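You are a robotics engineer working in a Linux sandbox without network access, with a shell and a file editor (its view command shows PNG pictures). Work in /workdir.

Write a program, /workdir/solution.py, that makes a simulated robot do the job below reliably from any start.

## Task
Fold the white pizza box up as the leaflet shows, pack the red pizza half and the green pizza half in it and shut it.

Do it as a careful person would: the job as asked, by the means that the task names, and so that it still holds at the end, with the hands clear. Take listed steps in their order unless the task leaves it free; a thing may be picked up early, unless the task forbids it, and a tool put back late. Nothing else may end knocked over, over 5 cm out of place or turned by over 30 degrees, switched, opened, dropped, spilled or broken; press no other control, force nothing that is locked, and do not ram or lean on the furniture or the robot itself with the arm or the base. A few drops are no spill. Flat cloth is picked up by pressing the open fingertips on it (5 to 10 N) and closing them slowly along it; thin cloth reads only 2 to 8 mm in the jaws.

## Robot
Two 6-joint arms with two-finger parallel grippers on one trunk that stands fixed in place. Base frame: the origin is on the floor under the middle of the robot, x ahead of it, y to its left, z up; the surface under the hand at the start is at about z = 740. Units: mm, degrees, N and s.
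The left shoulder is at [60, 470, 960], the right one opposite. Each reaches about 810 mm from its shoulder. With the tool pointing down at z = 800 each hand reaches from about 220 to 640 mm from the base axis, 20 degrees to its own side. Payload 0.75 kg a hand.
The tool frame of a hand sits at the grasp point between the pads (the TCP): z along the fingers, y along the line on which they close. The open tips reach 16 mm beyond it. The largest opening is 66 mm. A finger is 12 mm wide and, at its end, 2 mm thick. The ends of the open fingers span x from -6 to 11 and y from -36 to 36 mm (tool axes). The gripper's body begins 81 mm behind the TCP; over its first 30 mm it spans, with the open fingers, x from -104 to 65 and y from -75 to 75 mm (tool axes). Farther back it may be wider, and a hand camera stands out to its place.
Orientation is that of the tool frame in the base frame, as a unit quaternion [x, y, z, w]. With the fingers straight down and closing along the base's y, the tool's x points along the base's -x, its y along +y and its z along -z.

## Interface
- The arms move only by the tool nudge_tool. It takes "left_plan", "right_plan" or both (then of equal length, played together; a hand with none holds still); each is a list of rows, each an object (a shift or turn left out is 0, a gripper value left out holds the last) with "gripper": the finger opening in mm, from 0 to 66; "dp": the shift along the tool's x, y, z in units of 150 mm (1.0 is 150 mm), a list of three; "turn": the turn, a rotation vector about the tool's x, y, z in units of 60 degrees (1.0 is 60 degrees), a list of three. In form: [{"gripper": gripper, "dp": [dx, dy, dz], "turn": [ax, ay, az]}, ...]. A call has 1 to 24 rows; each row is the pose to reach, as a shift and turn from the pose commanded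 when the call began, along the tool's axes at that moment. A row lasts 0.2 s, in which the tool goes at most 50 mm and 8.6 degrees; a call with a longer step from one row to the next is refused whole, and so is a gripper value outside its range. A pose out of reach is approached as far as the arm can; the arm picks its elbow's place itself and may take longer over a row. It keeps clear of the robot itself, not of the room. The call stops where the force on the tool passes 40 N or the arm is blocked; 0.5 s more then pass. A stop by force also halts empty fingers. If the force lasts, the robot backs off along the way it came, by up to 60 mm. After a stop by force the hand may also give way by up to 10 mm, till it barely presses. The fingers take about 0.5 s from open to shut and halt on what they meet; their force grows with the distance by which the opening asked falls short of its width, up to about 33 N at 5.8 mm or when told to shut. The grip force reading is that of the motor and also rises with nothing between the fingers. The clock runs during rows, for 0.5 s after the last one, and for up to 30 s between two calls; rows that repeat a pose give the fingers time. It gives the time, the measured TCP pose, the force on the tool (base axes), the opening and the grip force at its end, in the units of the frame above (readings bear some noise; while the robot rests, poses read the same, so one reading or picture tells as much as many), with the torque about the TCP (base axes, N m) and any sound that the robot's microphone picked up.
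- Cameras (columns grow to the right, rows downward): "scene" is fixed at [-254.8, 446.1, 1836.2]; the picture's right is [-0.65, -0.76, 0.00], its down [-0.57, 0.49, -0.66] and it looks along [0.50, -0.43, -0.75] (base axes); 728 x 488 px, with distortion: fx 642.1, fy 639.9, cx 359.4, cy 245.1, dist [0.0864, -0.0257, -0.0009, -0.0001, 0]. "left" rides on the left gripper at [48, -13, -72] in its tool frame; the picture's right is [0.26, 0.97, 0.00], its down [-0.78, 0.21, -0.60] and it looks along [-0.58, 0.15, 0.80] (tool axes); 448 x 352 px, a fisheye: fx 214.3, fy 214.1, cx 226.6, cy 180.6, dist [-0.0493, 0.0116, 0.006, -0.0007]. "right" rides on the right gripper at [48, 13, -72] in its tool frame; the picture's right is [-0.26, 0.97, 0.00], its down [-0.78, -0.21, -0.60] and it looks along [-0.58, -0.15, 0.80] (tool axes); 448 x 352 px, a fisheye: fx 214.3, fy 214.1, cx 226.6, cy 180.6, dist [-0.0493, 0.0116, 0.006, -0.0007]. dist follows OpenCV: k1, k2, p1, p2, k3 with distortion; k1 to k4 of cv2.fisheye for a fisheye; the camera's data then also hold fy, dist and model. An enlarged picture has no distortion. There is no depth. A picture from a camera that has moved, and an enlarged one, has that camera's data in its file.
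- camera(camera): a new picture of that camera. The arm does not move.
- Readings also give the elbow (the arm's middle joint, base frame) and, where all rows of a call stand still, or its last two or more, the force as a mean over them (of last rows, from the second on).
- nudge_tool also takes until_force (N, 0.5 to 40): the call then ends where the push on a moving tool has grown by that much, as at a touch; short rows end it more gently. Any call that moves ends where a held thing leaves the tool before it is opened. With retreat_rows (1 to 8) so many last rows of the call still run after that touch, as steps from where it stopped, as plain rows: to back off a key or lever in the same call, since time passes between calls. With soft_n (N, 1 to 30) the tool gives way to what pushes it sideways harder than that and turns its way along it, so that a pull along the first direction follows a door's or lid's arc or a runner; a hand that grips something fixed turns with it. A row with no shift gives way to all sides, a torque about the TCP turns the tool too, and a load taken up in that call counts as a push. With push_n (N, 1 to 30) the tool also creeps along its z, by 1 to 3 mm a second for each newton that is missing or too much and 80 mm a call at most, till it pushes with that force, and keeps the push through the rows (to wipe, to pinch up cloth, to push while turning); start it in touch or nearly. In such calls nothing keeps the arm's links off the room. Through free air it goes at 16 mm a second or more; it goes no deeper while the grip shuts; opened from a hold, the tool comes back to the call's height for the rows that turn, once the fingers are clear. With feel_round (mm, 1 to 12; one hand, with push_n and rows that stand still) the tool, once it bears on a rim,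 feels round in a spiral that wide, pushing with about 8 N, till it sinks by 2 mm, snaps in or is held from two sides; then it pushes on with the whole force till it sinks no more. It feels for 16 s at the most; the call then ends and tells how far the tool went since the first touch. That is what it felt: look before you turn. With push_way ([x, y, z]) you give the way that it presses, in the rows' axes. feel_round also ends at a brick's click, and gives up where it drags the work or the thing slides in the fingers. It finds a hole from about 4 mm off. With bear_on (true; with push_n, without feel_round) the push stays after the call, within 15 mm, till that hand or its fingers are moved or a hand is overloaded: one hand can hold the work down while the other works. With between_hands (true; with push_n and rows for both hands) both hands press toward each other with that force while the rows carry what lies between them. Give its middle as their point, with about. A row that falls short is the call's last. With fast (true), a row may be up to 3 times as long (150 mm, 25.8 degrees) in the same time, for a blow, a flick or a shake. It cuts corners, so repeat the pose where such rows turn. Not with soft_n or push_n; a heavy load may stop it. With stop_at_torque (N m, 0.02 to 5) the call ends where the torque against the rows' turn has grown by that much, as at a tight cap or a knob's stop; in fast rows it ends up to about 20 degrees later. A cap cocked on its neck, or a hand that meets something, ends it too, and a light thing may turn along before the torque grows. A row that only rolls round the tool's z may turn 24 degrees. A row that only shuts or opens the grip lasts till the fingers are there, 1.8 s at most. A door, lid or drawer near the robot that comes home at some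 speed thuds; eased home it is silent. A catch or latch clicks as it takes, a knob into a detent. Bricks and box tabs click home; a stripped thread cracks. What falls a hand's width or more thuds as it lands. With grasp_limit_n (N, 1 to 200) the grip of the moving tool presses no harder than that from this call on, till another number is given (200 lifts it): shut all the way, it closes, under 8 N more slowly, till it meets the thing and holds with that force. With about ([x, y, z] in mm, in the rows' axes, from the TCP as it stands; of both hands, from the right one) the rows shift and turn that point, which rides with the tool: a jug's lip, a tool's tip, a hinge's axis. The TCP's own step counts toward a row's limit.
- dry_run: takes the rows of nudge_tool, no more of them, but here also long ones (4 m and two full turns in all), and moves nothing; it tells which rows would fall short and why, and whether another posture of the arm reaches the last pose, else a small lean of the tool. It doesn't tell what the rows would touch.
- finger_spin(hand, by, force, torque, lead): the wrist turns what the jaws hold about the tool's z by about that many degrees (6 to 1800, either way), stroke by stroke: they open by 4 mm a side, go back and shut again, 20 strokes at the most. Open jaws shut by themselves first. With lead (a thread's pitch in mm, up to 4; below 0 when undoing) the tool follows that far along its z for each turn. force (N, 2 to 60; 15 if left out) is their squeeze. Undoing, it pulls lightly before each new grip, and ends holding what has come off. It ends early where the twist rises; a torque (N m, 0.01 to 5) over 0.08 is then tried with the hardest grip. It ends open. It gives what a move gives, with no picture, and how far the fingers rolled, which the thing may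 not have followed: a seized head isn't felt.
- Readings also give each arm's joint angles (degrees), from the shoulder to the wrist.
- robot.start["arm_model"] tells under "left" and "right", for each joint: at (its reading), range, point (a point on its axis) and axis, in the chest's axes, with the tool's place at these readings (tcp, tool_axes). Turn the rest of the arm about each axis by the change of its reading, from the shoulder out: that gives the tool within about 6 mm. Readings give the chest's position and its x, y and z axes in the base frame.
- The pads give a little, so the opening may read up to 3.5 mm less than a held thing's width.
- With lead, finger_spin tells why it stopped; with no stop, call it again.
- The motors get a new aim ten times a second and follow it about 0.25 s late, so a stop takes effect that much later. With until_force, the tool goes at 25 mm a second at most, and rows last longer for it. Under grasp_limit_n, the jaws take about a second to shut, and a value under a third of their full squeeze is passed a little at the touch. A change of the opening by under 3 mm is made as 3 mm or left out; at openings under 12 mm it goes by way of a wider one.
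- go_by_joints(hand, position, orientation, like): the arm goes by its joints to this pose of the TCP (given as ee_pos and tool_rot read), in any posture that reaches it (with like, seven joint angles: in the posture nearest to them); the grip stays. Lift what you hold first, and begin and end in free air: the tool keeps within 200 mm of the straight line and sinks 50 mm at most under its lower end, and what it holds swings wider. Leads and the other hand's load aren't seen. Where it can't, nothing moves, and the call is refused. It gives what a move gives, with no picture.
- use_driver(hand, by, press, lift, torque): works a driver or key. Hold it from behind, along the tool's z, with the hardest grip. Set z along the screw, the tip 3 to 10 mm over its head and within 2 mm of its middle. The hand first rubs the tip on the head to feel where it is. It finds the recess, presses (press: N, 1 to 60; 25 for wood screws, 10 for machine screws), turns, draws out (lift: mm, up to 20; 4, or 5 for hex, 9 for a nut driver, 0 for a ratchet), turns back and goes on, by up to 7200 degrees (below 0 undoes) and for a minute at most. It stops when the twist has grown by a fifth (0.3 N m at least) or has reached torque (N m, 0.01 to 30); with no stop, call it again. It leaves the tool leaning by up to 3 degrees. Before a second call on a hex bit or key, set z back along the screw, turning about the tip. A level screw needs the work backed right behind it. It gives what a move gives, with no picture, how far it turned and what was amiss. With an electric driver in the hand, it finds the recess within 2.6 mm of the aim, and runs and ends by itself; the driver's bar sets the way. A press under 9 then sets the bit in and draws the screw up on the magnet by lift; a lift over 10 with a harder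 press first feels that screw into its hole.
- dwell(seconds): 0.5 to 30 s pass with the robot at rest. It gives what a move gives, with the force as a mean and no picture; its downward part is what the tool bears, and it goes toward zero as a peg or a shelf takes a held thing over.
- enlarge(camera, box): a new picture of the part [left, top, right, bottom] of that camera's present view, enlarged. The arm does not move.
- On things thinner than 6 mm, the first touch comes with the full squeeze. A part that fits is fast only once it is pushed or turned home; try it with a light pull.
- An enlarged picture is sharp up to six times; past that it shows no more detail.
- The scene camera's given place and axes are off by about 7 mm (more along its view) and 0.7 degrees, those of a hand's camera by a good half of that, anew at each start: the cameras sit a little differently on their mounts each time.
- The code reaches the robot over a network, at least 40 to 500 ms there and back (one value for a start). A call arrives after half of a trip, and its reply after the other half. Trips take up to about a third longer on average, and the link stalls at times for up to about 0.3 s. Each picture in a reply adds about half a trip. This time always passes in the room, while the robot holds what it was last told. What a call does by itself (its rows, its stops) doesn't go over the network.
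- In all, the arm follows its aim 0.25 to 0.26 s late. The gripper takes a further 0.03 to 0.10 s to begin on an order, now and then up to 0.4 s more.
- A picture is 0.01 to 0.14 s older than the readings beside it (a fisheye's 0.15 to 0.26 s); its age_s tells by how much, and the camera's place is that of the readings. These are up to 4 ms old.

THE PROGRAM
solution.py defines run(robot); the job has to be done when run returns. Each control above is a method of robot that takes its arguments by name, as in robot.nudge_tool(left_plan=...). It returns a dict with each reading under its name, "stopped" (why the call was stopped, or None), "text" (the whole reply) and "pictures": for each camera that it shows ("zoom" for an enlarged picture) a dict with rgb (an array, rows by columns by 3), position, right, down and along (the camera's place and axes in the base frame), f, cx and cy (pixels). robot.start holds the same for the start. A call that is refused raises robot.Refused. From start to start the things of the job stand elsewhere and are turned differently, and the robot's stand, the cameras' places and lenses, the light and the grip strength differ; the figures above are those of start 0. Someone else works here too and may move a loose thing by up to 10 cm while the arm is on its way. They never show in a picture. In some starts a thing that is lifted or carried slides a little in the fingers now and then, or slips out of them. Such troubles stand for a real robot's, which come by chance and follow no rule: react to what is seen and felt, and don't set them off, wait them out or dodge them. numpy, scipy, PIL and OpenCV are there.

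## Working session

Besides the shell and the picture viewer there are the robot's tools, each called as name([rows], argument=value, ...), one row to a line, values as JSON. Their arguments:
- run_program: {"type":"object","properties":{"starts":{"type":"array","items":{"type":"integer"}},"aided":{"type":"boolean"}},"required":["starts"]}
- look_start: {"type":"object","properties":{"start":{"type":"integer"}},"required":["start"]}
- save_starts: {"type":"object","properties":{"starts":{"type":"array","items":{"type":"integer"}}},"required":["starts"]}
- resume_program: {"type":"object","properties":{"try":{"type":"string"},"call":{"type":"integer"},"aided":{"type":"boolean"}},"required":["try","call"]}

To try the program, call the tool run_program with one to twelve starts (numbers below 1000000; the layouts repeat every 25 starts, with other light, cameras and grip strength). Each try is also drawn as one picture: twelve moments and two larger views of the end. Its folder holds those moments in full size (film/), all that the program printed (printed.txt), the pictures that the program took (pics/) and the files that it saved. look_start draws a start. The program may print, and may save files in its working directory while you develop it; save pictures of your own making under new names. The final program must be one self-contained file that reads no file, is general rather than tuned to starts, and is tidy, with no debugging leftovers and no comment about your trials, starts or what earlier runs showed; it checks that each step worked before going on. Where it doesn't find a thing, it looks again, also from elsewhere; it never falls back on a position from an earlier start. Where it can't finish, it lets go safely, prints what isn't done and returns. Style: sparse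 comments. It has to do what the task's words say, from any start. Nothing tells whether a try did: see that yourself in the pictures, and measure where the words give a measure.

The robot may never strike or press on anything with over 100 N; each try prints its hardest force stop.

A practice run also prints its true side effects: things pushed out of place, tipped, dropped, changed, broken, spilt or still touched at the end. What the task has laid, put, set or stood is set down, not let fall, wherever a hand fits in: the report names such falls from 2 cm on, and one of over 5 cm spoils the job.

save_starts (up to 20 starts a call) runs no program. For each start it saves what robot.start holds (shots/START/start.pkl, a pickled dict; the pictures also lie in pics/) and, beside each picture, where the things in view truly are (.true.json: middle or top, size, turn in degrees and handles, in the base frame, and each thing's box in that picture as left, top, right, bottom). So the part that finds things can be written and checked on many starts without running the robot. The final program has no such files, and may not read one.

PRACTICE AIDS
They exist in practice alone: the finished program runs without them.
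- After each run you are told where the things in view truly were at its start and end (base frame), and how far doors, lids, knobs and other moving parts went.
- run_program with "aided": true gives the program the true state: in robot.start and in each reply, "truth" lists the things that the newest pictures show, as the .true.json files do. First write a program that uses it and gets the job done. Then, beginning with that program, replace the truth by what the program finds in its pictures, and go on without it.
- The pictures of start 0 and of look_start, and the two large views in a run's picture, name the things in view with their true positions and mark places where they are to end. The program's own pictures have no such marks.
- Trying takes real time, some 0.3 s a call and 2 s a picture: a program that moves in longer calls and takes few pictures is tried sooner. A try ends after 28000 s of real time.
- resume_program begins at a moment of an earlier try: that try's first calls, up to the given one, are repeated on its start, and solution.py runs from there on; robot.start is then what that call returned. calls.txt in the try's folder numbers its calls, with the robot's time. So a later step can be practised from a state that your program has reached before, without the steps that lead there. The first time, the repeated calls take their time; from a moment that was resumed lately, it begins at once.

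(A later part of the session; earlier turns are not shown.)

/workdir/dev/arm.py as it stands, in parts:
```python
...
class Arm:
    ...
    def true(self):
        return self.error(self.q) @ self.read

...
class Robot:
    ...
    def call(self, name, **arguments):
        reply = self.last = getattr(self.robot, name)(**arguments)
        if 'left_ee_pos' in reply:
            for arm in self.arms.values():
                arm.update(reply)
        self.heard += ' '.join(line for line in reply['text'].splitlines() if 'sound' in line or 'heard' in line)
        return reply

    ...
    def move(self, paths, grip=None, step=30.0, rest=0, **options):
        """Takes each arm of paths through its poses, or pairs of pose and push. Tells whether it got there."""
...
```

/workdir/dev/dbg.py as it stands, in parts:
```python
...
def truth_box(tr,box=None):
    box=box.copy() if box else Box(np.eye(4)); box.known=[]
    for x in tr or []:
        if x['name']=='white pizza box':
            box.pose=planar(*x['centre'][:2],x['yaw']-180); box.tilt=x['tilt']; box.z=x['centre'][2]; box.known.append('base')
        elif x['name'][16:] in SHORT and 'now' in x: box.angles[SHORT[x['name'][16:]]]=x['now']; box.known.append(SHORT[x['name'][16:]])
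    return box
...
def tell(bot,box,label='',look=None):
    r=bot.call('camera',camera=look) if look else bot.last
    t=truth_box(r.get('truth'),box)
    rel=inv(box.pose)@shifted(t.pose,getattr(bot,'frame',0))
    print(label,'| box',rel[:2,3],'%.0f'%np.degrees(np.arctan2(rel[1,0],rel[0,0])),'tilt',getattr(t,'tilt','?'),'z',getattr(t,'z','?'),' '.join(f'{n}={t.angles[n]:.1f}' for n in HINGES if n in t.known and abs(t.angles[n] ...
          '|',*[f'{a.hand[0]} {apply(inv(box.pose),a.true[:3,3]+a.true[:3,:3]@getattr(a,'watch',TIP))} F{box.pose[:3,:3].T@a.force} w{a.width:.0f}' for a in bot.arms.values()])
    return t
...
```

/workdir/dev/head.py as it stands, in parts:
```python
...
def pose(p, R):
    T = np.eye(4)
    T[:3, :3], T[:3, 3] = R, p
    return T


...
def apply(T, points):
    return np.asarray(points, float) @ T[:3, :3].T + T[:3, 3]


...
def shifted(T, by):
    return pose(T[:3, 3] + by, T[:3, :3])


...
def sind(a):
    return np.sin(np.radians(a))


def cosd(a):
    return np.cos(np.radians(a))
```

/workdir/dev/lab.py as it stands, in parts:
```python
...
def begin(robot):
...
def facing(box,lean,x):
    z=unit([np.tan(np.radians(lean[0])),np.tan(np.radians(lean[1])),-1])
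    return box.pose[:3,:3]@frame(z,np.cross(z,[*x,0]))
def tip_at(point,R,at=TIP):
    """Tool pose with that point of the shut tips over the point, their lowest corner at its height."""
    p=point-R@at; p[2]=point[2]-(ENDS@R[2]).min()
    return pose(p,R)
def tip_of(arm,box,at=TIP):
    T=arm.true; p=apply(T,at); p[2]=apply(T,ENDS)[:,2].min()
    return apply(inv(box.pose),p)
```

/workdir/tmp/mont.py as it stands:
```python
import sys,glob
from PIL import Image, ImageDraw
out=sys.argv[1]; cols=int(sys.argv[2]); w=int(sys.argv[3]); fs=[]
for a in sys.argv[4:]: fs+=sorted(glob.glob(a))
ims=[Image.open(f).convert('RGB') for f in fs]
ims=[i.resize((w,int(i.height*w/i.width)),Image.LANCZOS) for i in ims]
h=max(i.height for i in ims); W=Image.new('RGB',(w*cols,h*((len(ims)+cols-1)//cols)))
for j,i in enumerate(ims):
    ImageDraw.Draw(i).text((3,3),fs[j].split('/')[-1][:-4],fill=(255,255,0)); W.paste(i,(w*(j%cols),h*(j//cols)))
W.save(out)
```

```bash
cd /workdir && cat dev/vision.py dev/cal.py
```

```text
# ---------------------------------------------------------------- pictures
def sample(image, uv):
    return map_coordinates(image, [uv[..., 1], uv[..., 0]], order=1, mode='nearest')


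class View:
    """A picture, its camera's pose, and the pixels that the robot itself hides."""

    def __init__(self, picture, place=None, slack=(7.0, .7)):
        self.data, self.slack = picture, slack
        self.rgb = picture['rgb'].astype(np.float32)
        axes = np.array([picture['right'], picture['down'], picture['along']]).T
        self.given = pose(picture['position'], Rotation.from_matrix(axes).as_matrix())
        self.pose = self.given if place is None else place @ self.given
        self.pale = cv2.GaussianBlur(self.rgb.min(axis=2), (0, 0), .7) + 12
        self.height, self.width = self.pale.shape
        self.hidden = np.zeros(self.pale.shape, np.uint8)
        if picture.get('model') == 'fisheye':
            rows, columns = np.indices(self.pale.shape)
            self.hidden[np.hypot(columns - picture['cx'], rows - picture['cy']) > 1.0 * picture['f']] = 1

    def project(self, points, at=None):
        data, at = self.data, self.pose if at is None else at
        x, y, z = np.moveaxis((points - at[:3, 3]) @ at[:3, :3], -1, 0)
        if data.get('model') == 'fisheye':
            r = np.hypot(x, y) + 1e-9
            angle = np.arctan2(r, z)
            scale = angle * np.polyval([*data['dist'][::-1], 1], np.minimum(angle, 1.3) ** 2) / r
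            x, y = x * scale, y * scale
        else:
            x, y = x / np.maximum(z, 1), y / np.maximum(z, 1)
            if data.get('model') == 'radial':
                k1, k2, p1, p2, k3 = data['dist']
                r2 = np.minimum(x * x + y * y, 1.5)
                scale = 1 + r2 * (k1 + r2 * (k2 + r2 * k3))
                x, y = (x * scale + 2 * p1 * x * y + p2 * (r2 + 2 * x * x),
                        y * scale + 2 * p2 * x * y + p1 * (r2 + 2 * y * y))
        return np.stack([data['f'] * x + data['cx'], data.get('fy', data['f']) * y + data['cy']], -1)

    def hide(self, hulls, margin=3):
        mask = np.zeros_like(self.hidden)
        for hull in hulls:
            points = np.vstack([t * hull[:, None] + (1 - t) * hull for t in (.25, .5)]).reshape(-1, 3)
            ahead = unit(points - self.pose[:3, 3]) @ self.pose[:3, 2] > .15
            if ahead.sum() > 2:
                cv2.fillConvexPoly(mask, cv2.convexHull(self.project(points[ahead]).round().astype(np.int32)), 1)
        self.hidden |= cv2.dilate(mask, np.ones((2 * margin + 1,) * 2, np.uint8))

    def shows(self, uv):
        u, v = np.moveaxis(uv.round().astype(int), -1, 0)
        inside = (u > 2) & (u < self.width - 3) & (v > 2) & (v < self.height - 3)
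        return inside & (self.hidden[v.clip(0, self.height - 1), u.clip(0, self.width - 1)] == 0)

    def normals(self, points, along, out, at=None):
        """The pixels of edge points and the edges' outward normals in the picture."""
        uv = self.project(points, at)
        n = unit(self.project(points + .3 * along, at) - uv + 1e-9)[:, ::-1] * [1, -1]
        return uv, n * np.sign(((self.project(points + .3 * out, at) - uv) * n).sum(1))[:, None]


def find_edges(image, uv, n, reach, either=False):
    """How far out along each normal the picture falls from bright to dark, and how steeply."""
    s = np.arange(-reach - 1, reach + 1.1, .5)
    profile = sample(image, uv[:, None] + s[:, None] * n[:, None])
    fall = (profile[:, :-2] - profile[:, 2:]) / np.maximum(profile[:, :-2], profile[:, 2:]) ** .5
    fall = fall / profile.max(1)[:, None] ** .5
    fall = np.where(np.reshape(either, (-1, 1)), abs(fall), fall)
    s = s[1:-1]
    k = np.argmax(np.minimum(fall, .25 + .3 * fall) * np.exp(-.7 * (s / reach) ** 2), 1).clip(1, len(s) - 2)
    a, b, c = (fall[np.arange(len(k)), k + i] for i in (-1, 0, 1))
    return s[k] + .5 * np.clip(.5 * (a - c) / np.minimum(a - 2 * b + c, -1e-6), -1, 1), b


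def finger_edges(width):
    """Points on the fingers' outline as their own camera sees it, with tangents and outward ways."""
    lines = [((-1.4, 0, 16.5), (8.2, 0, 16.5), 8, (0, -1, 1)), ((-1.4, 0, 16.5), (-13.8, 3.4, -18.5), 14, (-1, -1, 0)),
             ((8.2, 2.8, 16.5), (14.3, 15.5, -13.5), 14, (1, 1, .3))]
    rows = np.array([(np.add(a, np.subtract(b, a) * t) + [0, width / 2, 0], unit(np.subtract(b, a)), out)
                     for a, b, count, out in lines for t in np.linspace(.12, .88, count)])
    return np.moveaxis(np.vstack([rows, rows * [1, -1, 1]]), 1, 0)


def fit_mount(view, arm):
    """How the hand camera sits on its mount, from the fingers' outline: estimate and information matrix."""
    points, along, out = finger_edges(arm.width)
    mount = inv(arm.read) @ view.given
    dark = 1000 / (cv2.GaussianBlur(view.rgb.max(axis=2), (0, 0), .6) + 25)
    coarse = np.log(cv2.GaussianBlur(dark, (0, 0), 1.5))
    shifts = np.stack(np.meshgrid(*[np.arange(-24, 25, 2)] * 2), -1).reshape(-1, 1, 2)
    options = []
    for depth in range(-15, 16, 3):
        uv, n = view.normals(points, along, out, mount @ small([0, 0, depth, 0, 0, 0]))
        score = np.clip(sample(coarse, uv + shifts - 3 * n) - sample(coarse, uv + shifts + 3 * n), -.3, .4).sum(1)
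        options.append((score.max(), [*(-.47 * shifts[score.argmax(), 0]), depth, 0, 0, 0]))
    x = np.array(max(options)[1], float)
    bright = -1000 / dark
    prior = np.diag(1 / MOUNT_SPREAD ** 2)
    for reach in (6, 4, 3, 2, 2):
        uv, n = view.normals(points, along, out, mount @ small(x))
        d, strength = find_edges(bright - bright.min() + 20, uv, n, reach)
        J = np.stack([((view.project(points, mount @ small(x + .01 * e)) - uv) * n).sum(1) / .01 for e in np.eye(6)], 1)
        w = (strength > .02) / (1 + (d / (.25 * reach)) ** 2)
        information = J.T @ (J * w[:, None])
        x = x + np.linalg.solve(information + prior, J.T @ (w * d) - prior @ x)
    return x, information


MOUNT_SPREAD = np.array([3, 3, 6, .25, .25, .25])


class Box:
    """Where the box stands and how far each crease is folded, in degrees."""

    def __init__(self, place, angles=None):
        self.pose = place
        self.angles = dict.fromkeys(HINGES, 0.0) | (angles or {})

    def copy(self, **angles):
        return Box(self.pose.copy(), self.angles | angles)

    def panels(self):
        return {name: self.pose @ T for name, T in panel_poses(self.angles).items()}

    def at(self, name, x, y, inside=0.0):
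        """Where a point of the flat blank is now, in the box frame."""
        return apply(panel_poses(self.angles)[name], [x, y, inside])

    def covers(self, eye, points, panels, own, nearer):
        """Whether the sight line to each point meets another panel, before the point or anywhere."""
        met = np.zeros(len(points), bool)
        for k, name in enumerate(NAMES):
            local = inv(panels[name])
            e, p = apply(local, eye), apply(local, points)
            face = np.sign(e[2]) * CARD / 2
            t = (e[2] - face) / np.where(abs(e[2] - p[:, 2]) < 1e-6, 1e-6, e[2] - p[:, 2])
            test = np.flatnonzero((t > 0) & (own != k) & ~met & ((t < .995) | (not nearer)))
            met[test] = within(PANELS[name][3], (e + t[test, None] * (p[test] - e))[:, :2])
        return met

    def edges(self, view):
        """The edge points that a view should show: panel, place, pixel, normal, and whether card lies behind."""
        panels, eye = self.panels(), view.pose[:3, 3]
        T = np.array([panels[name] for name in NAMES])[EDGE_PANEL]
        points = np.einsum('nij,nj->ni', T[:, :3, :3], EDGE_AT) + T[:, :3, 3]
        out, normal = np.einsum('nij,nj->ni', T[:, :3, :3], EDGE_OUT), T[:, :3, 2]
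        along, sight = np.cross(normal, out), unit(eye - points)
        facing = (normal * sight).sum(1)
        aside = unit(np.cross(along, sight))
        aside *= np.sign((aside * out).sum(1))[:, None]
        points = points + CARD / 2 * np.where(EDGE_CREASE[:, None], aside, normal * np.sign(facing)[:, None])
        uv, n = view.normals(points, along, out)
        keep = view.shows(uv) & (abs(facing) > .12) & ((points - eye) @ view.pose[:3, 2] > 10)
        own, points, uv, n, aside, out, sight, crease = (
            a[keep] for a in (EDGE_PANEL, points, uv, n, aside, out, sight, EDGE_CREASE))
        pixel = np.linalg.norm(points - eye, axis=1)[:, None] / view.data['f']
        backed = self.covers(eye, points + aside * (.5 + pixel), panels, own, False)
        keep = ~self.covers(eye, points - aside * pixel, panels, own, True) & ~(backed & crease)
        keep &= ~self.covers(eye, points + aside * .3, panels, own, True)
        faint = backed & (CARD * (out * sight).sum(1) < .7 * pixel[:, 0])
        return own[keep], points[keep], uv[keep], n[keep], faint[keep]


def lineage(name):
    return [] if name == 'base' else [name] + lineage(PANELS[name][0])


MOVES = np.array([[hinge in lineage(name) for hinge in HINGES] for name in NAMES])


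def fit_box(box, views, spread, reaches=(8, 6, 4, 3, 2, 2)):
    """Fits the box and the cameras to the pictures' edges.

    spread says how unsure the box is: 'shift', 'turn', 'lift', 'tilt' and the creases by name.
    Gives each view's share of matching edge points and the information matrix of all unknowns.
    """
    loose = [spread.get(k, .01) for k in ('shift', 'shift', 'lift', 'tilt', 'tilt', 'turn', *HINGES)]
    size = len(loose)
    prior = np.diag(1 / np.r_[loose, np.repeat([view.slack for view in views], 3)] ** 2)
    x = np.zeros(len(prior))
    for reach in reaches:
        panels = box.panels()
        creases = [(panels[h][:3, :3] @ [PANELS[h][2][1], -PANELS[h][2][0], 0], apply(panels[h], [*PANELS[h][1], 0]))
                   for h in HINGES]
        rows, found, weights, owners = [], [], [], []
        for k, view in enumerate(views):
            own, points, uv, n, faint = box.edges(view)
            zoom = max(1.0, view.data['f'] / np.linalg.norm(box.pose[:3, 3] - view.pose[:3, 3]) / 1.3)
            d, strength = find_edges(view.pale, uv, n, round(reach * zoom), faint)
            G = np.stack([((view.project(points + .1 * e) - uv) * n).sum(1) / .1 for e in np.eye(3)], 1)
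            J = np.zeros((len(d), len(x)))
            J[:, :3], J[:, 3:6] = G, np.radians(np.cross(points - box.pose[:3, 3], G))
            for j, (axis, origin) in enumerate(creases):
                J[:, 6 + j] = MOVES[own, j] * np.radians(np.cross(points - origin, G) @ axis)
            J[:, size + 6 * k:size + 6 * k + 6] = -np.hstack([G, np.radians(np.cross(points - view.pose[:3, 3], G))])
            good = (strength * zoom ** .5 > np.where(faint, .03, .06)) & view.shows(uv + d[:, None] * n)
            rows.append(J / zoom), found.append(d / zoom), weights.append(good * np.where(faint, .3, 1.0))
            owners.append(np.c_[own, np.full(len(d), k), faint])
        J, d, weight, step = np.vstack(rows), np.concatenate(found), np.concatenate(weights), np.zeros(len(x))
        for _ in range(4):
            w = weight / (1 + ((d - J @ step) / (.22 * reach)) ** 2)
            information = J.T @ (J * w[:, None])
            step = np.linalg.solve(information + prior, J.T @ (w * d) - prior @ x)
        x += step
        box.pose = pose(box.pose[:3, 3] + step[:3], rot(np.radians(step[3:6])) @ box.pose[:3, :3])
        for name, change in zip(HINGES, step[6:size]):
            box.angles[name] += change
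        for view, change in zip(views, step[size:].reshape(-1, 6)):
            view.pose = pose(view.pose[:3, 3] + change[:3], rot(np.radians(change[3:])) @ view.pose[:3, :3])
    return Fit(np.vstack(owners), (weight > 0) & (abs(d - J @ step) < 1.0), information, prior)


class Fit:
    def __init__(self, owners, matches, information, prior):
        self.panel, self.view, self.clear = owners[:, 0], owners[:, 1], owners[:, 2] == 0
        self.matches, self.information = matches, information
        self.spread = dict(zip(['x', 'y', 'z', 'roll', 'pitch', 'turn'] + HINGES,
                               np.sqrt(np.diag(np.linalg.inv(information + prior)))))

    def share(self, *names):
        """The share of the clear edge points of these panels that the pictures bear out, and their number."""
        chosen = self.clear & np.isin(self.panel, [NAMES.index(name) for name in names or NAMES])
        return self.matches[chosen].sum() / max(chosen.sum(), 1), chosen.sum()


def aim_camera(box, view, span=7):
    """Turns the camera of a view, by up to span degrees, till the box's edges fall on the picture's."""
    _, points, uv, n, faint = box.edges(view)
    points, n = points[~faint], n[~faint]
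    coarse = np.log(cv2.GaussianBlur(view.pale, (0, 0), 2))
    grid = np.arange(-span, span + .1)
    poses = [view.pose @ small([0, 0, 0, a, b, c]) for a in grid for b in grid for c in (-.6 * span, 0, .6 * span)]
    uv = np.array([view.project(points, at) for at in poses])
    score = np.clip(sample(coarse, uv - 3 * n) - sample(coarse, uv + 3 * n), 0, .6) * view.shows(uv)
    view.pose = poses[score.sum(1).argmax()]


# ---------------------------------------------------------------- looking
def hand_view(bot, arm, slack=(.7, .2)):
    picture = bot.call('camera', camera=arm.hand)['pictures'][arm.hand]
    view = View(picture, arm.error(arm.q), slack)
    view.pose = view.pose @ small(arm.mount)
    view.hide(arm.parts()[:3] + bot.other(arm).parts())
    return view


def tilted(lean, y):
    """Tool axes with the fingers leaning by these angles toward x and y, and closing along about y."""
    return frame([np.tan(np.radians(lean[0])), np.tan(np.radians(lean[1])), -1], y)


def calibrate(bot, box):
    """Learns both arms' offsets from pictures of the flat blank, taken in several postures."""
    seen = {arm: [] for arm in bot.arms.values()}
    mounts = {arm: [] for arm in seen}
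    for lean_x, lean_y, roll, x, y, height in ((5, 20, 45, -20, 130, 140), (-15, 30, 85, 0, 120, 95),
                                               (25, 25, 10, -30, 120, 80), (5, 28, 125, 20, 115, 85),
                                               (0, 8, 80, -30, 125, 60)):
        targets = {arm: tool_at(box.pose[:3, 3] + box.pose[:3, :3] @ [x, arm.side * y - 50, height],
                                tilted((lean_x, -arm.side * lean_y), [arm.side * sind(roll), cosd(roll), 0]))
                   for arm in seen}
        bot.move(targets, rest=2)
        for arm in seen:
            view = hand_view(bot, arm, slack=(15, 4))
            mounts[arm].append(fit_mount(view, arm))
            aim_camera(box, view)
            fit = fit_box(box.copy(), [view], {}, (10, 8, 6, 4, 3, 2, 2))
            print(arm.hand, fit.share(), mounts[arm][-1][0])
            if fit.share()[0] > .6 and fit.share()[1] > 100:
                seen[arm].append((arm.q, view.given, view.pose, fit.information[-6:, -6:]))
    arms = list(seen)
    spread = np.r_[20, 20, 3, np.tile(np.r_[1, .4, .5, 2.5, 2, 2.5, 2.5, 2.5, 2.5, MOUNT_SPREAD], 2)]
    floor = np.diag(np.repeat([.4, .1], 3) ** 2)

    def misfits(x):
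        moved = box.pose @ small([x[0], x[1], 0, 0, 0, x[2]]) @ inv(box.pose)
        out = [x / spread]
        for arm, values in zip(arms, x[3:].reshape(2, -1)):
            arm.offsets, arm.base, arm.mount = np.split(values, [6, 9])
            for q, given, found, information in seen[arm]:
                miss = gap(arm.error(q) @ given @ small(arm.mount), moved @ found)
                out.append(np.linalg.solve(np.linalg.cholesky(np.linalg.inv(information + 1e-3 * np.eye(6)) + floor), miss))
            for mount, information in mounts[arm]:
                out.append(np.linalg.cholesky(information / len(mounts[arm]) + 1e-3 * np.eye(6)).T @ (arm.mount - mount))
        return np.concatenate(out)

    result = least_squares(misfits, np.zeros(len(spread)), loss='soft_l1', f_scale=2)
    print('calibration', np.sqrt(np.mean(misfits(result.x) ** 2)), result.x)
    box.pose = box.pose @ small([result.x[0], result.x[1], 0, 0, 0, result.x[2]])
    for arm in arms:
        arm.goal = arm.true
```

```bash
cd /workdir && cat dev/dbg.py dev/lab.py dev/e9.py dev/e8.py; ls start0 start0/pics; ls shots | head -30
```

```text
import pickle
np.set_printoptions(precision=1, suppress=True, linewidth=220)
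SHORT={'lid':'lid','right lid wing':'wingR','left lid wing':'wingL','inner wall':'inner','wall top':'top','lid flap':'flap','front wall':'front','back wall':'back','right back ear':'bearR','left back ear':'bearL','right front ear':'fearR','left front ear':'fearL','left side':'sideL','right side':'sideR'}
def truth_box(tr,box=None):
    box=box.copy() if box else Box(np.eye(4)); box.known=[]
    for x in tr or []:
        if x['name']=='white pizza box':
            box.pose=planar(*x['centre'][:2],x['yaw']-180); box.tilt=x['tilt']; box.z=x['centre'][2]; box.known.append('base')
        elif x['name'][16:] in SHORT and 'now' in x: box.angles[SHORT[x['name'][16:]]]=x['now']; box.known.append(SHORT[x['name'][16:]])
    return box
def overlay(view,box,name,scale=2):
    im=cv2.resize(view.rgb.astype(np.uint8)[...,::-1],None,fx=scale,fy=scale,interpolation=cv2.INTER_CUBIC)
    c,_=cv2.findContours(cv2.resize(view.hidden,None,fx=scale,fy=scale),cv2.RETR_LIST,cv2.CHAIN_APPROX_SIMPLE); cv2.drawContours(im,c,-1,(255,120,0),1)
    own,_,uv,n,faint=box.edges(view)
    for p,f in zip(uv,faint): cv2.circle(im,tuple(int(round(v)) for v in (p+.5)*scale-.5),1,(0,140,255) if f else (0,255,0),-1)
    if name: cv2.imwrite(name,im)
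    return im
def save_state(bot,**k):
    return dict(arms={h:{n:getattr(a,n) for n in ('offsets','base','mount','bias','aim','goal','zero','limits','points','axes','tool','used')} for h,a in bot.arms.items()},**k)
import base64
STATE=None
def checkpoint(name,bot,box,**k):
    r=bot.call('dwell',seconds=.5)
    pickle.dump(dict(clock=r['clock'],arms={h:a.__dict__ for h,a in bot.arms.items()},box=(box.pose,box.angles),frame=bot.frame,**k),open(f'ck_{name}.pkl','wb'))
def restore(robot):
    s=pickle.loads(base64.b64decode(STATE)); bot=Robot.__new__(Robot); bot.robot=robot; bot.heard=''; bot.arms={}
    for h in HANDS:
        a=Arm.__new__(Arm); a.__dict__=dict(push=np.zeros(3))|s['arms'][h]; bot.arms[h]=a
    bot.left,bot.right=bot.arms.values()
    return bot,Box(*s['box']),s
def tell(bot,box,label='',look=None):
    r=bot.call('camera',camera=look) if look else bot.last
    t=truth_box(r.get('truth'),box)
    rel=inv(box.pose)@shifted(t.pose,getattr(bot,'frame',0))
    print(label,'| box',rel[:2,3],'%.0f'%np.degrees(np.arctan2(rel[1,0],rel[0,0])),'tilt',getattr(t,'tilt','?'),'z',getattr(t,'z','?'),' '.join(f'{n}={t.angles[n]:.1f}' for n in HINGES if n in t.known and abs(t.angles[n])>.25),
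          '|',*[f'{a.hand[0]} {apply(inv(box.pose),a.true[:3,3]+a.true[:3,:3]@getattr(a,'watch',TIP))} F{box.pose[:3,:3].T@a.force} w{a.width:.0f}' for a in bot.arms.values()])
    return t
from scipy.optimize import nnls
def hull_gap(A,B):
    if (np.maximum(A.min(0)-B.max(0),B.min(0)-A.max(0))>60).any(): return 60.
    D=(A[:,None]-B).reshape(-1,3)
    w,r=nnls(np.vstack([D.T,np.full(len(D),1e3)]),np.r_[0,0,0,1e3])
    return float(np.linalg.norm(D.T@w/w.sum()))
PARTS=['f+','f-','rail','cam','body','dummy']
def hands_gap(TL,wl,TR,wr):
    return min((hull_gap(apply(TL,a),apply(TR,b)),PARTS[i],PARTS[j]) for i,a in enumerate(hand_parts(wl,1)) for j,b in enumerate(hand_parts(wr,-1)))
_move=Robot.move
def checked_move(self,paths,grip=None,**k):
    n=max(len(p) if isinstance(p,list) else 1 for p in paths.values()); worst=(99,)
    for i in range(n):
        T={}
        for a in self.arms.values():
            p=paths.get(a,a.goal); p=p[min(i,len(p)-1)] if isinstance(p,list) else p
            T[a]=p[0] if isinstance(p,tuple) else p
        w={a:(grip or {}).get(a,a.width) for a in T}
        worst=min(worst,hands_gap(T[self.left],w[self.left],T[self.right],w[self.right]))
    if worst[0]<4: print('  !! hands close',worst)
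    return _move(self,paths,grip,**k)
Robot.move=checked_move
PLATFORM=block((-200,182),(-700,700),(790,835))
def slabs(box):
    P=box.panels()
    return {n:apply(P[n],[(x,y,z) for x,y in PANELS[n][3] for z in (-1.5,1.5)]) for n in NAMES}
def surround(T,w,side,box=None,fingers=False):
    """Smallest gap of the hand's body to platform, table and (if given) box panels."""
    out=[]
    for i,h in enumerate(hand_parts(w,side)):
        h=apply(T,h); out.append((hull_gap(h,PLATFORM),PARTS[i],'platform'))
        if i>1: out.append((h[:,2].min()-TABLE,PARTS[i],'table'))
        if box and (i>1 or fingers): out+=[(hull_gap(h,s),PARTS[i],n) for n,s in slabs(box).items()]
    return min(out)
def axes(box,lean,y):
    return box.pose[:3,:3]@tilted(lean,y)
def corner_at(point,R,finger=0.0):
    """Tool pose with the lowest tip corner of that finger's inner face at the point."""
    c=np.array([[-1.4,finger,16.5],[8.2,finger,16.5]])@R.T
    low=c[np.argmin(c[:,2])] if abs(c[0,2]-c[1,2])>.5 else c.mean(0)
    return pose(point-low,R)
def begin(robot):
    if STATE:
        bot,box,s=restore(robot); bot.frame=s.get('frame',np.array([6.2,-3,0])); return bot,box
    bot=Robot(robot)
    box=truth_box(robot.start['truth'])
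    for a in bot.arms.values(): bot.swing(a,tool_at(apply(box.pose,[-20,a.side*170-50,200]),tilted((0,-15*a.side),[a.side,1,0])))
    calibrate(bot,box)
    bot.frame=box.pose[:3,3]-truth_box(robot.start['truth']).pose[:3,3]
    checkpoint('cal',bot,box)
    return bot,box
ENDS=block((-1.4,8.2),(-2,2),[16.5]); LEAD=np.array([8.2,0,16.5])
def facing(box,lean,x):
    z=unit([np.tan(np.radians(lean[0])),np.tan(np.radians(lean[1])),-1])
    return box.pose[:3,:3]@frame(z,np.cross(z,[*x,0]))
def tip_at(point,R,at=TIP):
    """Tool pose with that point of the shut tips over the point, their lowest corner at its height."""
    p=point-R@at; p[2]=point[2]-(ENDS@R[2]).min()
    return pose(p,R)
def tip_of(arm,box,at=TIP):
    T=arm.true; p=apply(T,at); p[2]=apply(T,ENDS)[:,2].min()
    return apply(inv(box.pose),p)
def run(robot):
    bot,box=begin(robot); L,R=bot.left,bot.right
    P=lambda *p:apply(box.pose,p); V=lambda *p:box.pose[:3,:3]@p
    RR=facing(box,(-12,28),(0,-1)); Y=8; L.watch=np.array([3.4,-33,16.5])
    bot.reach({R:tip_at(P(45,0,12),RR),L:corner_at(P(-125,Y,25),axes(box,(5,-5),[1,0,0]),-33)},grip={R:0})
    H=tip_at(P(45,0,3),RR)
    bot.move({R:[H,(H,V(0,0,-20))]},step=5)
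    bot.call('camera',camera='scene')
    def now():
        t=truth_box(bot.last['truth'],box); return t.angles['sideR'],apply(inv(box.pose)@L.true,L.watch),apply(inv(box.pose),apply(shifted(t.pose,bot.frame),[-121.2,Y,0]))[0]
    for lean in ((5,-3),(10,-3),(20,-3),(5,-25),(10,-25)):
      for f,step in ((16,2),(16,8),(26,2),(26,8)):
        e=now()[2]
        RL=axes(box,lean,[1,0,0]); C=lambda x,z:corner_at(P(e+x,Y,z),RL,-33); out=[]
        bot.reach({L:C(-4,12)},within=2)
        bot.move({L:[C(-4,0),(C(-4,0),V(0,0,-6)),(C(2,0),V(7,0,-7)),(C(1,0),V(f,0,-7))],R:[(H,V(0,0,-20))]*3+[(H,V(-f/2,0,-20))]},step=5); a,p0,e1=now(); out.append('%.1f,%.1f:%.1f'%(p0[0]-e1,p0[2],a))
        bot.move({L:[(C(1,0),V(f,0,-1)),(C(5,20),V(f,0,0))]},step=step); a,p,e1=now(); out.append('%.1f,%.1f:%.1f'%(p[0]-e1,p[2],a)); F=L.force
        bot.move({L:[C(0,p[2]),C(-10,p[2])],R:(H,V(0,0,-20))}); out.append('set %.1f'%now()[0])
        print(lean,f,step,*out,F.round())
        bot.move({L:[C(-10,28),C(9,28),C(9,3),(C(9,3),V(0,0,-10)),C(9,25)]},step=15)
        if now()[0]>.7: print('   stays',now()[0])
    tell(bot,box)
def run(robot):
    bot,box=begin(robot); L,R=bot.left,bot.right
    P=lambda *p:apply(box.pose,p); V=lambda *p:box.pose[:3,:3]@p
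    RR=facing(box,(-8,28),(0,-1)); RL=facing(box,(4,-10),(1,0)); Y=8
    C=lambda x,z,y=Y:tip_at(P(x,y,z),RL,LEAD)
    bot.reach({R:tip_at(P(25,0,12),RR),L:C(-125,12)},grip={R:0,L:0})
    H=tip_at(P(25,0,3),RR)
    print(hands_gap(C(-60,30),0,H,0),hands_gap(C(-100,30),0,H,0),surround(C(-125,0),0,1))
    bot.move({R:[H,(H,V(0,0,-22))]},step=5)
    bot.call('camera',camera='scene'); out=[]
    def brief(s=''):
        t=truth_box(bot.last['truth'],box); p=tip_of(L,box,LEAD)
        out.append(f"{s}{p[0]:.1f},{p[2]:.1f}:{t.angles['sideR']:.1f}{L.force.round()}"); return t.angles['sideR']
    f=20
    bot.move({L:[C(-125,0),(C(-125,0),V(0,0,-6))]},step=5); brief()
    bot.move({L:(C(-119,0),V(7,0,-7))},step=4); brief()
    bot.move({L:(C(-120,0),V(f,0,-7)),R:(H,V(-10,0,-22))},step=4); brief()
    for z in (0,5,10,14,18,22):
        bot.move({L:(C(-120+z/6,z),V(f,0,0))},step=4); t=brief()
        if t<1 and z>8: print(*out); return
    bot.move({L:[C(-120,17),C(-130,15),C(-128,2)],R:(H,V(0,0,-22))}); brief('\nfree ')
    checkpoint('set',bot,box)
    for a,f in ((10,8),(20,10),(30,10),(45,6),(60,4),(75,4),(90,4)):
        bot.move({L:(C(-76.5-45*cosd(a)-1.5*sind(a)-1,1.5+45*sind(a)-7-a/12),V(f,0,0))},step=6); brief('\n%s '%a)
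    bot.move({L:C(-105,25)}); brief('\nback ')
    for x in (-70,-64,-58):
        bot.move({L:(C(x,30),V(4,0,0))},step=6); brief('\n%s '%x)
        bot.move({L:C(-100,30)}); brief('back ')
    print(*out); tell(bot,box); checkpoint('up',bot,box)
start0:
pics

start0/pics:
000_left.json
000_left.png
000_right.json
000_right.png
000_scene.json
000_scene.png
0
1
10
11
12
13
14
15
16
17
18
19
2
20
21
22
23
24
3
4
5
6
7
8
9
```

View /workdir/start0/pics/000_scene.png

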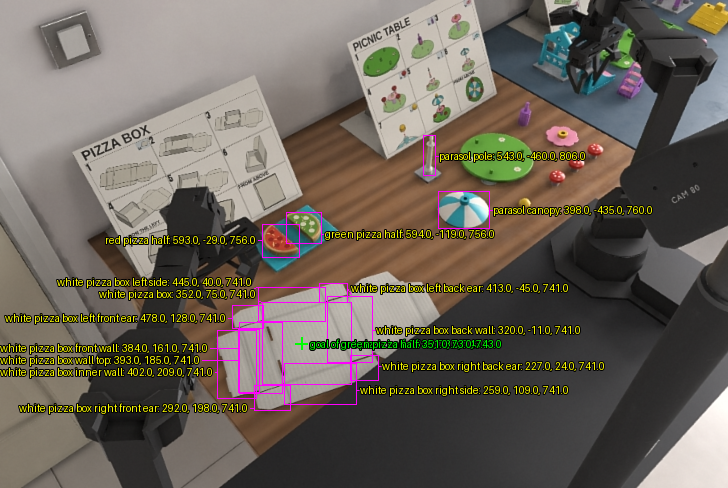

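```bash
cd /workdir && ls runs/003_start5 runs/003_start5/pics runs/023_start9 shots/9 shots/9/pics; cat shots/9/pics/000_scene.true.json | python3 -c "
import json,sys
for x in json.load(sys.stdin): print(x)" | cut -c1-420; cat tmp/tops.py
```

```text
runs/003_start5:
calls.txt
film
film.png
pics
printed.txt
solution.py

runs/003_start5/pics:
000_left.json
000_left.png
000_right.json
000_right.png
000_scene.json
000_scene.png
001_zoom.json
001_zoom.png
002_zoom.json
002_zoom.png
003_zoom.json
003_zoom.png
004_zoom.json
004_zoom.png
005_zoom.json
005_zoom.png
006_zoom.json
006_zoom.png
007_zoom.json
007_zoom.png
008_zoom.json
008_zoom.png
009_zoom.json
009_zoom.png
010_zoom.json
010_zoom.png

runs/023_start9:
calls.txt
film
film.png
pics
printed.txt
solution.py

shots/9:
pics
start.pkl

shots/9/pics:
000_left.json
000_left.png
000_left.true.json
000_right.json
000_right.png
000_right.true.json
000_scene.json
000_scene.png
000_scene.true.json
time_s
things
import sys,pickle,json,glob
exec(open('/workdir/solution.py').read().split('def run(')[0])
tiles=[]
for s in range(25):
    d=pickle.load(open(f'/workdir/shots/{s}/start.pkl','rb')); v=View(d['pictures']['scene'])
    k=3.0; xs=np.arange(760,100,-k); ys=np.arange(520,-620,-k)
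    g=np.stack(np.broadcast_arrays(xs[:,None],ys[None],TABLE),-1); uv=v.project(g).astype(np.float32)
    im=cv2.remap(v.rgb,uv[...,0],uv[...,1],cv2.INTER_LINEAR).astype(np.uint8)[...,::-1].copy()
    px=lambda x,y:(int((520-y)/k),int((760-x)/k))
    for x in (200,300,400,500): cv2.line(im,px(x,520),px(x,490),(0,255,255),1)
    for y in range(-400,401,200): cv2.line(im,px(100,y),px(130,y),(0,255,255),1)
    T=planar(340,20,0)
    cv2.polylines(im,[np.array([px(*apply(T,[x,y,0])[:2]) for x,y in [(121,167),(-121,167),(-121,-279),(121,-279)]])],True,(0,255,0),1)
    cv2.putText(im,str(s),(4,14),0,.5,(255,255,255),1); tiles.append(im)
cv2.imwrite('/workdir/tmp/a.png',np.vstack([np.hstack(tiles[i*5:i*5+5]) for i in range(5)]))
```

```bash
cd /workdir && python3 tmp/mont.py tmp/a.png 3 620 'runs/003_start5/pics/00[1-9]_zoom.png' && python3 -c "
import json
for x in json.load(open('shots/9/pics/000_scene.true.json'))['things']: print(json.dumps(x)[:520])"
```

```text
{"name": "white pizza box", "centre": [383.0, 38.0, 741.0], "size": [153.0, 138.0, 3.0], "yaw": 174.0, "tilt": 0, "foot_top_z": [740.0, 743.0], "box": [270, 260, 385, 325]}
{"name": "red pizza half", "centre": [574.0, 71.0, 756.0], "size": [50.0, 99.0, 16.0], "yaw": 92.0, "tilt": 0, "foot_top_z": [748.0, 764.0], "box": [412, 240, 474, 270]}
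{"name": "white pizza box inside", "top": [383.0, 36.0, 743.0], "size": [126.0, 101.0], "yaw": 174.0}
{"name": "green pizza half", "centre": [576.0, -19.0, 756.0], "size": [50.0, 99.0, 16.0], "yaw": -88.0, "tilt": 0, "foot_top_z": [748.0, 764.0], "box": [424, 267, 490, 299]}
{"name": "white pizza box lid", "centre": [364.0, -139.0, 741.0], "moves": "turns", "axis": [-0.99, 0.11, 0.0], "pivot": [371.0, -75.0, 741.0], "now": 0.0, "shut_open": [90.0, 0.0], "box": [279, 335, 409, 421]}
{"name": "white pizza box lid flap", "centre": [355.0, -221.0, 741.0], "handles": [[353.0, -232.0, 741.0]], "moves": "turns", "axis": [-0.99, 0.11, 0.0], "pivot": [357.0, -203.0, 741.0], "now": 0.0, "shut_open": [90.0, 0.0], "box": [288, 406, 404, 444]}
{"name": "white pizza box left lid wing", "centre": [452.0, -152.0, 741.0], "handles": [[462.0, -163.0, 741.0]], "moves": "turns", "axis": [-0.11, -0.99, 0.0], "pivot": [435.0, -147.0, 741.0], "now": 0.0, "shut_open": [90.0, 0.0], "box": [388, 338, 434, 402]}
{"name": "white pizza box right front ear", "centre": [295.0, 142.0, 741.0], "handles": [[302.0, 164.0, 741.0]], "moves": "turns", "axis": [0.99, -0.11, 0.0], "pivot": [291.0, 114.0, 741.0], "now": -0.0, "shut_open": [90.0, 0.0], "box": [243, 249, 269, 271]}
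{"name": "white pizza box right lid wing", "centre": [275.0, -132.0, 741.0], "handles": [[262.0, -141.0, 741.0]], "moves": "turns", "axis": [0.11, 0.99, 0.0], "pivot": [292.0, -131.0, 741.0], "now": 0.0, "shut_open": [90.0, 0.0], "box": [251, 348, 285, 416]}
{"name": "white pizza box back wall", "centre": [373.0, -53.0, 741.0], "moves": "turns", "axis": [-0.99, 0.11, 0.0], "pivot": [375.0, -31.0, 741.0], "now": -0.0, "shut_open": [90.0, 0.0], "box": [275, 314, 391, 347]}
{"name": "white pizza box front wall", "centre": [393.0, 129.0, 741.0], "moves": "turns", "axis": [0.99, -0.11, 0.0], "pivot": [391.0, 107.0, 741.0], "now": -0.0, "shut_open": [90.0, 0.0], "box": [270, 245, 369, 268]}
{"name": "white pizza box wall top", "centre": [396.0, 155.0, 741.0], "moves": "turns", "axis": [0.99, -0.11, 0.0], "pivot": [396.0, 151.0, 741.0], "now": -0.0, "shut_open": [90.0, 0.0], "box": [272, 243, 359, 252]}
{"name": "white pizza box right side", "centre": [284.0, 49.0, 741.0], "moves": "turns", "axis": [0.11, 0.99, 0.0], "pivot": [307.0, 46.0, 741.0], "now": -0.0, "shut_open": [90.0, 0.0], "box": [241, 269, 275, 327]}
{"name": "white pizza box inner wall", "centre": [399.0, 180.0, 741.0], "handles": [[400.0, 194.0, 741.0]], "moves": "turns", "axis": [0.99, -0.11, 0.0], "pivot": [396.0, 158.0, 741.0], "now": 0.0, "shut_open": [90.0, 0.0], "box": [272, 229, 359, 250]}
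{"name": "white pizza box left back ear", "centre": [471.0, -63.0, 741.0], "handles": [[460.0, -81.0, 741.0]], "moves": "turns", "axis": [-0.99, 0.11, 0.0], "pivot": [475.0, -38.0, 741.0], "now": 0.0, "shut_open": [90.0, 0.0], "box": [387, 310, 419, 338]}
{"name": "white pizza box right back ear", "centre": [275.0, -42.0, 741.0], "handles": [[277.0, -61.0, 741.0]], "moves": "turns", "axis": [-0.99, 0.11, 0.0], "pivot": [277.0, -16.0, 741.0], "now": 0.0, "shut_open": [90.0, 0.0], "box": [243, 323, 274, 352]}
```

View /workdir/tmp/a.png

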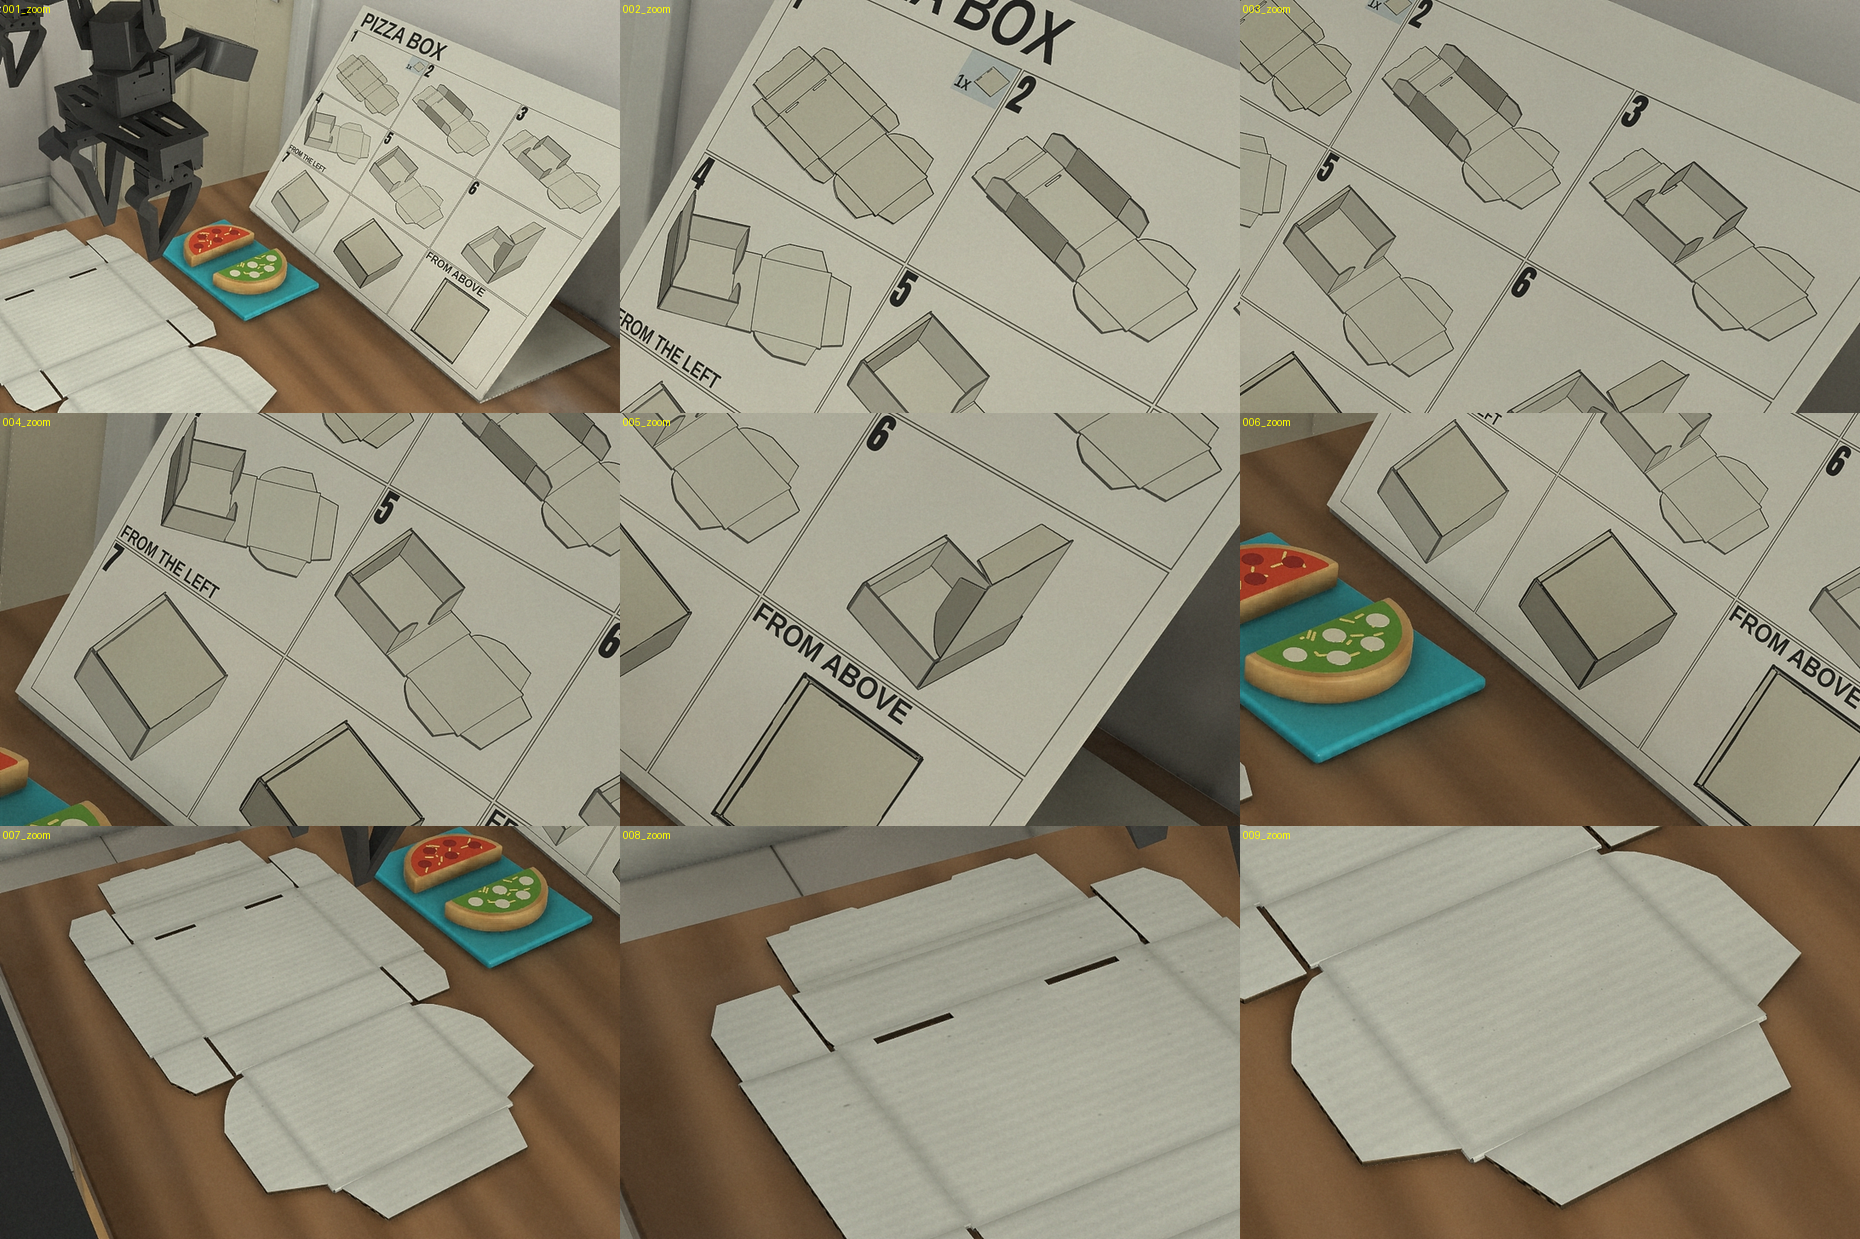

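```bash
cd /workdir && cat > dev/e10.py <<'E'
def run(robot):
    bot,box=begin(robot); L,R=bot.left,bot.right
    P=lambda *p:apply(box.pose,p); V=lambda *p:box.pose[:3,:3]@p
    RR=facing(box,(-8,28),(0,-1)); RL=facing(box,(4,-10),(1,0)); Y=8
    C=lambda x,z,y=Y:tip_at(P(x,y,z),RL,LEAD)
    H=tip_at(P(25,0,3),RR)
    bot.call('camera',camera='scene'); out=[]
    def brief(s=''):
        t=truth_box(bot.last['truth'],box); p=tip_of(L,box,LEAD)
        print(f"{s}{p[0]:.1f},{p[2]:.1f}:{t.angles['sideR']:.1f}{L.force.round()}",'ears',t.angles['fearR'],t.angles['bearR'],'tilt',t.tilt); return t.angles['sideR']
    arc=lambda a,r=36:C(-76.5-r*cosd(a)-1.5*sind(a),1.5+r*sind(a)-1.5*cosd(a))
    bot.move({L:[(C(-76.5-45*cosd(a)-1.5*sind(a)-1,1.5+45*sind(a)-7-a/12),V(f,0,0)) for a,f in ((10,8),(20,10),(30,10),(45,6),(60,4),(75,4),(90,4))]},step=6); brief('90 ')
    bot.move({L:C(-105,25)}); brief('back ')
    bot.move({L:(C(-78,30),V(5,0,0))},step=6); brief('90 ')
    for i in range(2): bot.call('dwell',seconds=30); brief('dwell ')
    bot.move({L:C(-105,25)}); brief('back ')
    bot.call('dwell',seconds=30); brief('dwell ')
    bot.move({R:[H,tip_at(P(25,0,15),RR),tip_at(P(62,-20,15),RR),tip_at(P(62,-20,3),RR),(tip_at(P(62,-20,3),RR),V(0,0,-20))]},step=10)
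    for top in (115,130,145,160,175):
        A=np.arange(80,top+1,5)
        bot.move({L:[(arc(a),5*V(sind(a),0,cosd(a))) for a in A]},step=6); brief('%d '%top)
        bot.move({L:[shifted(arc(a),-6*V(sind(a),0,cosd(a))) for a in A[::-2]]+[C(-105,28)]}); brief('   back ')
    tell(bot,box)
E
./mk @020/set dbg lab e10
```

```text
020_start9 [['35', '46.8', 's', 'dwell']]
```

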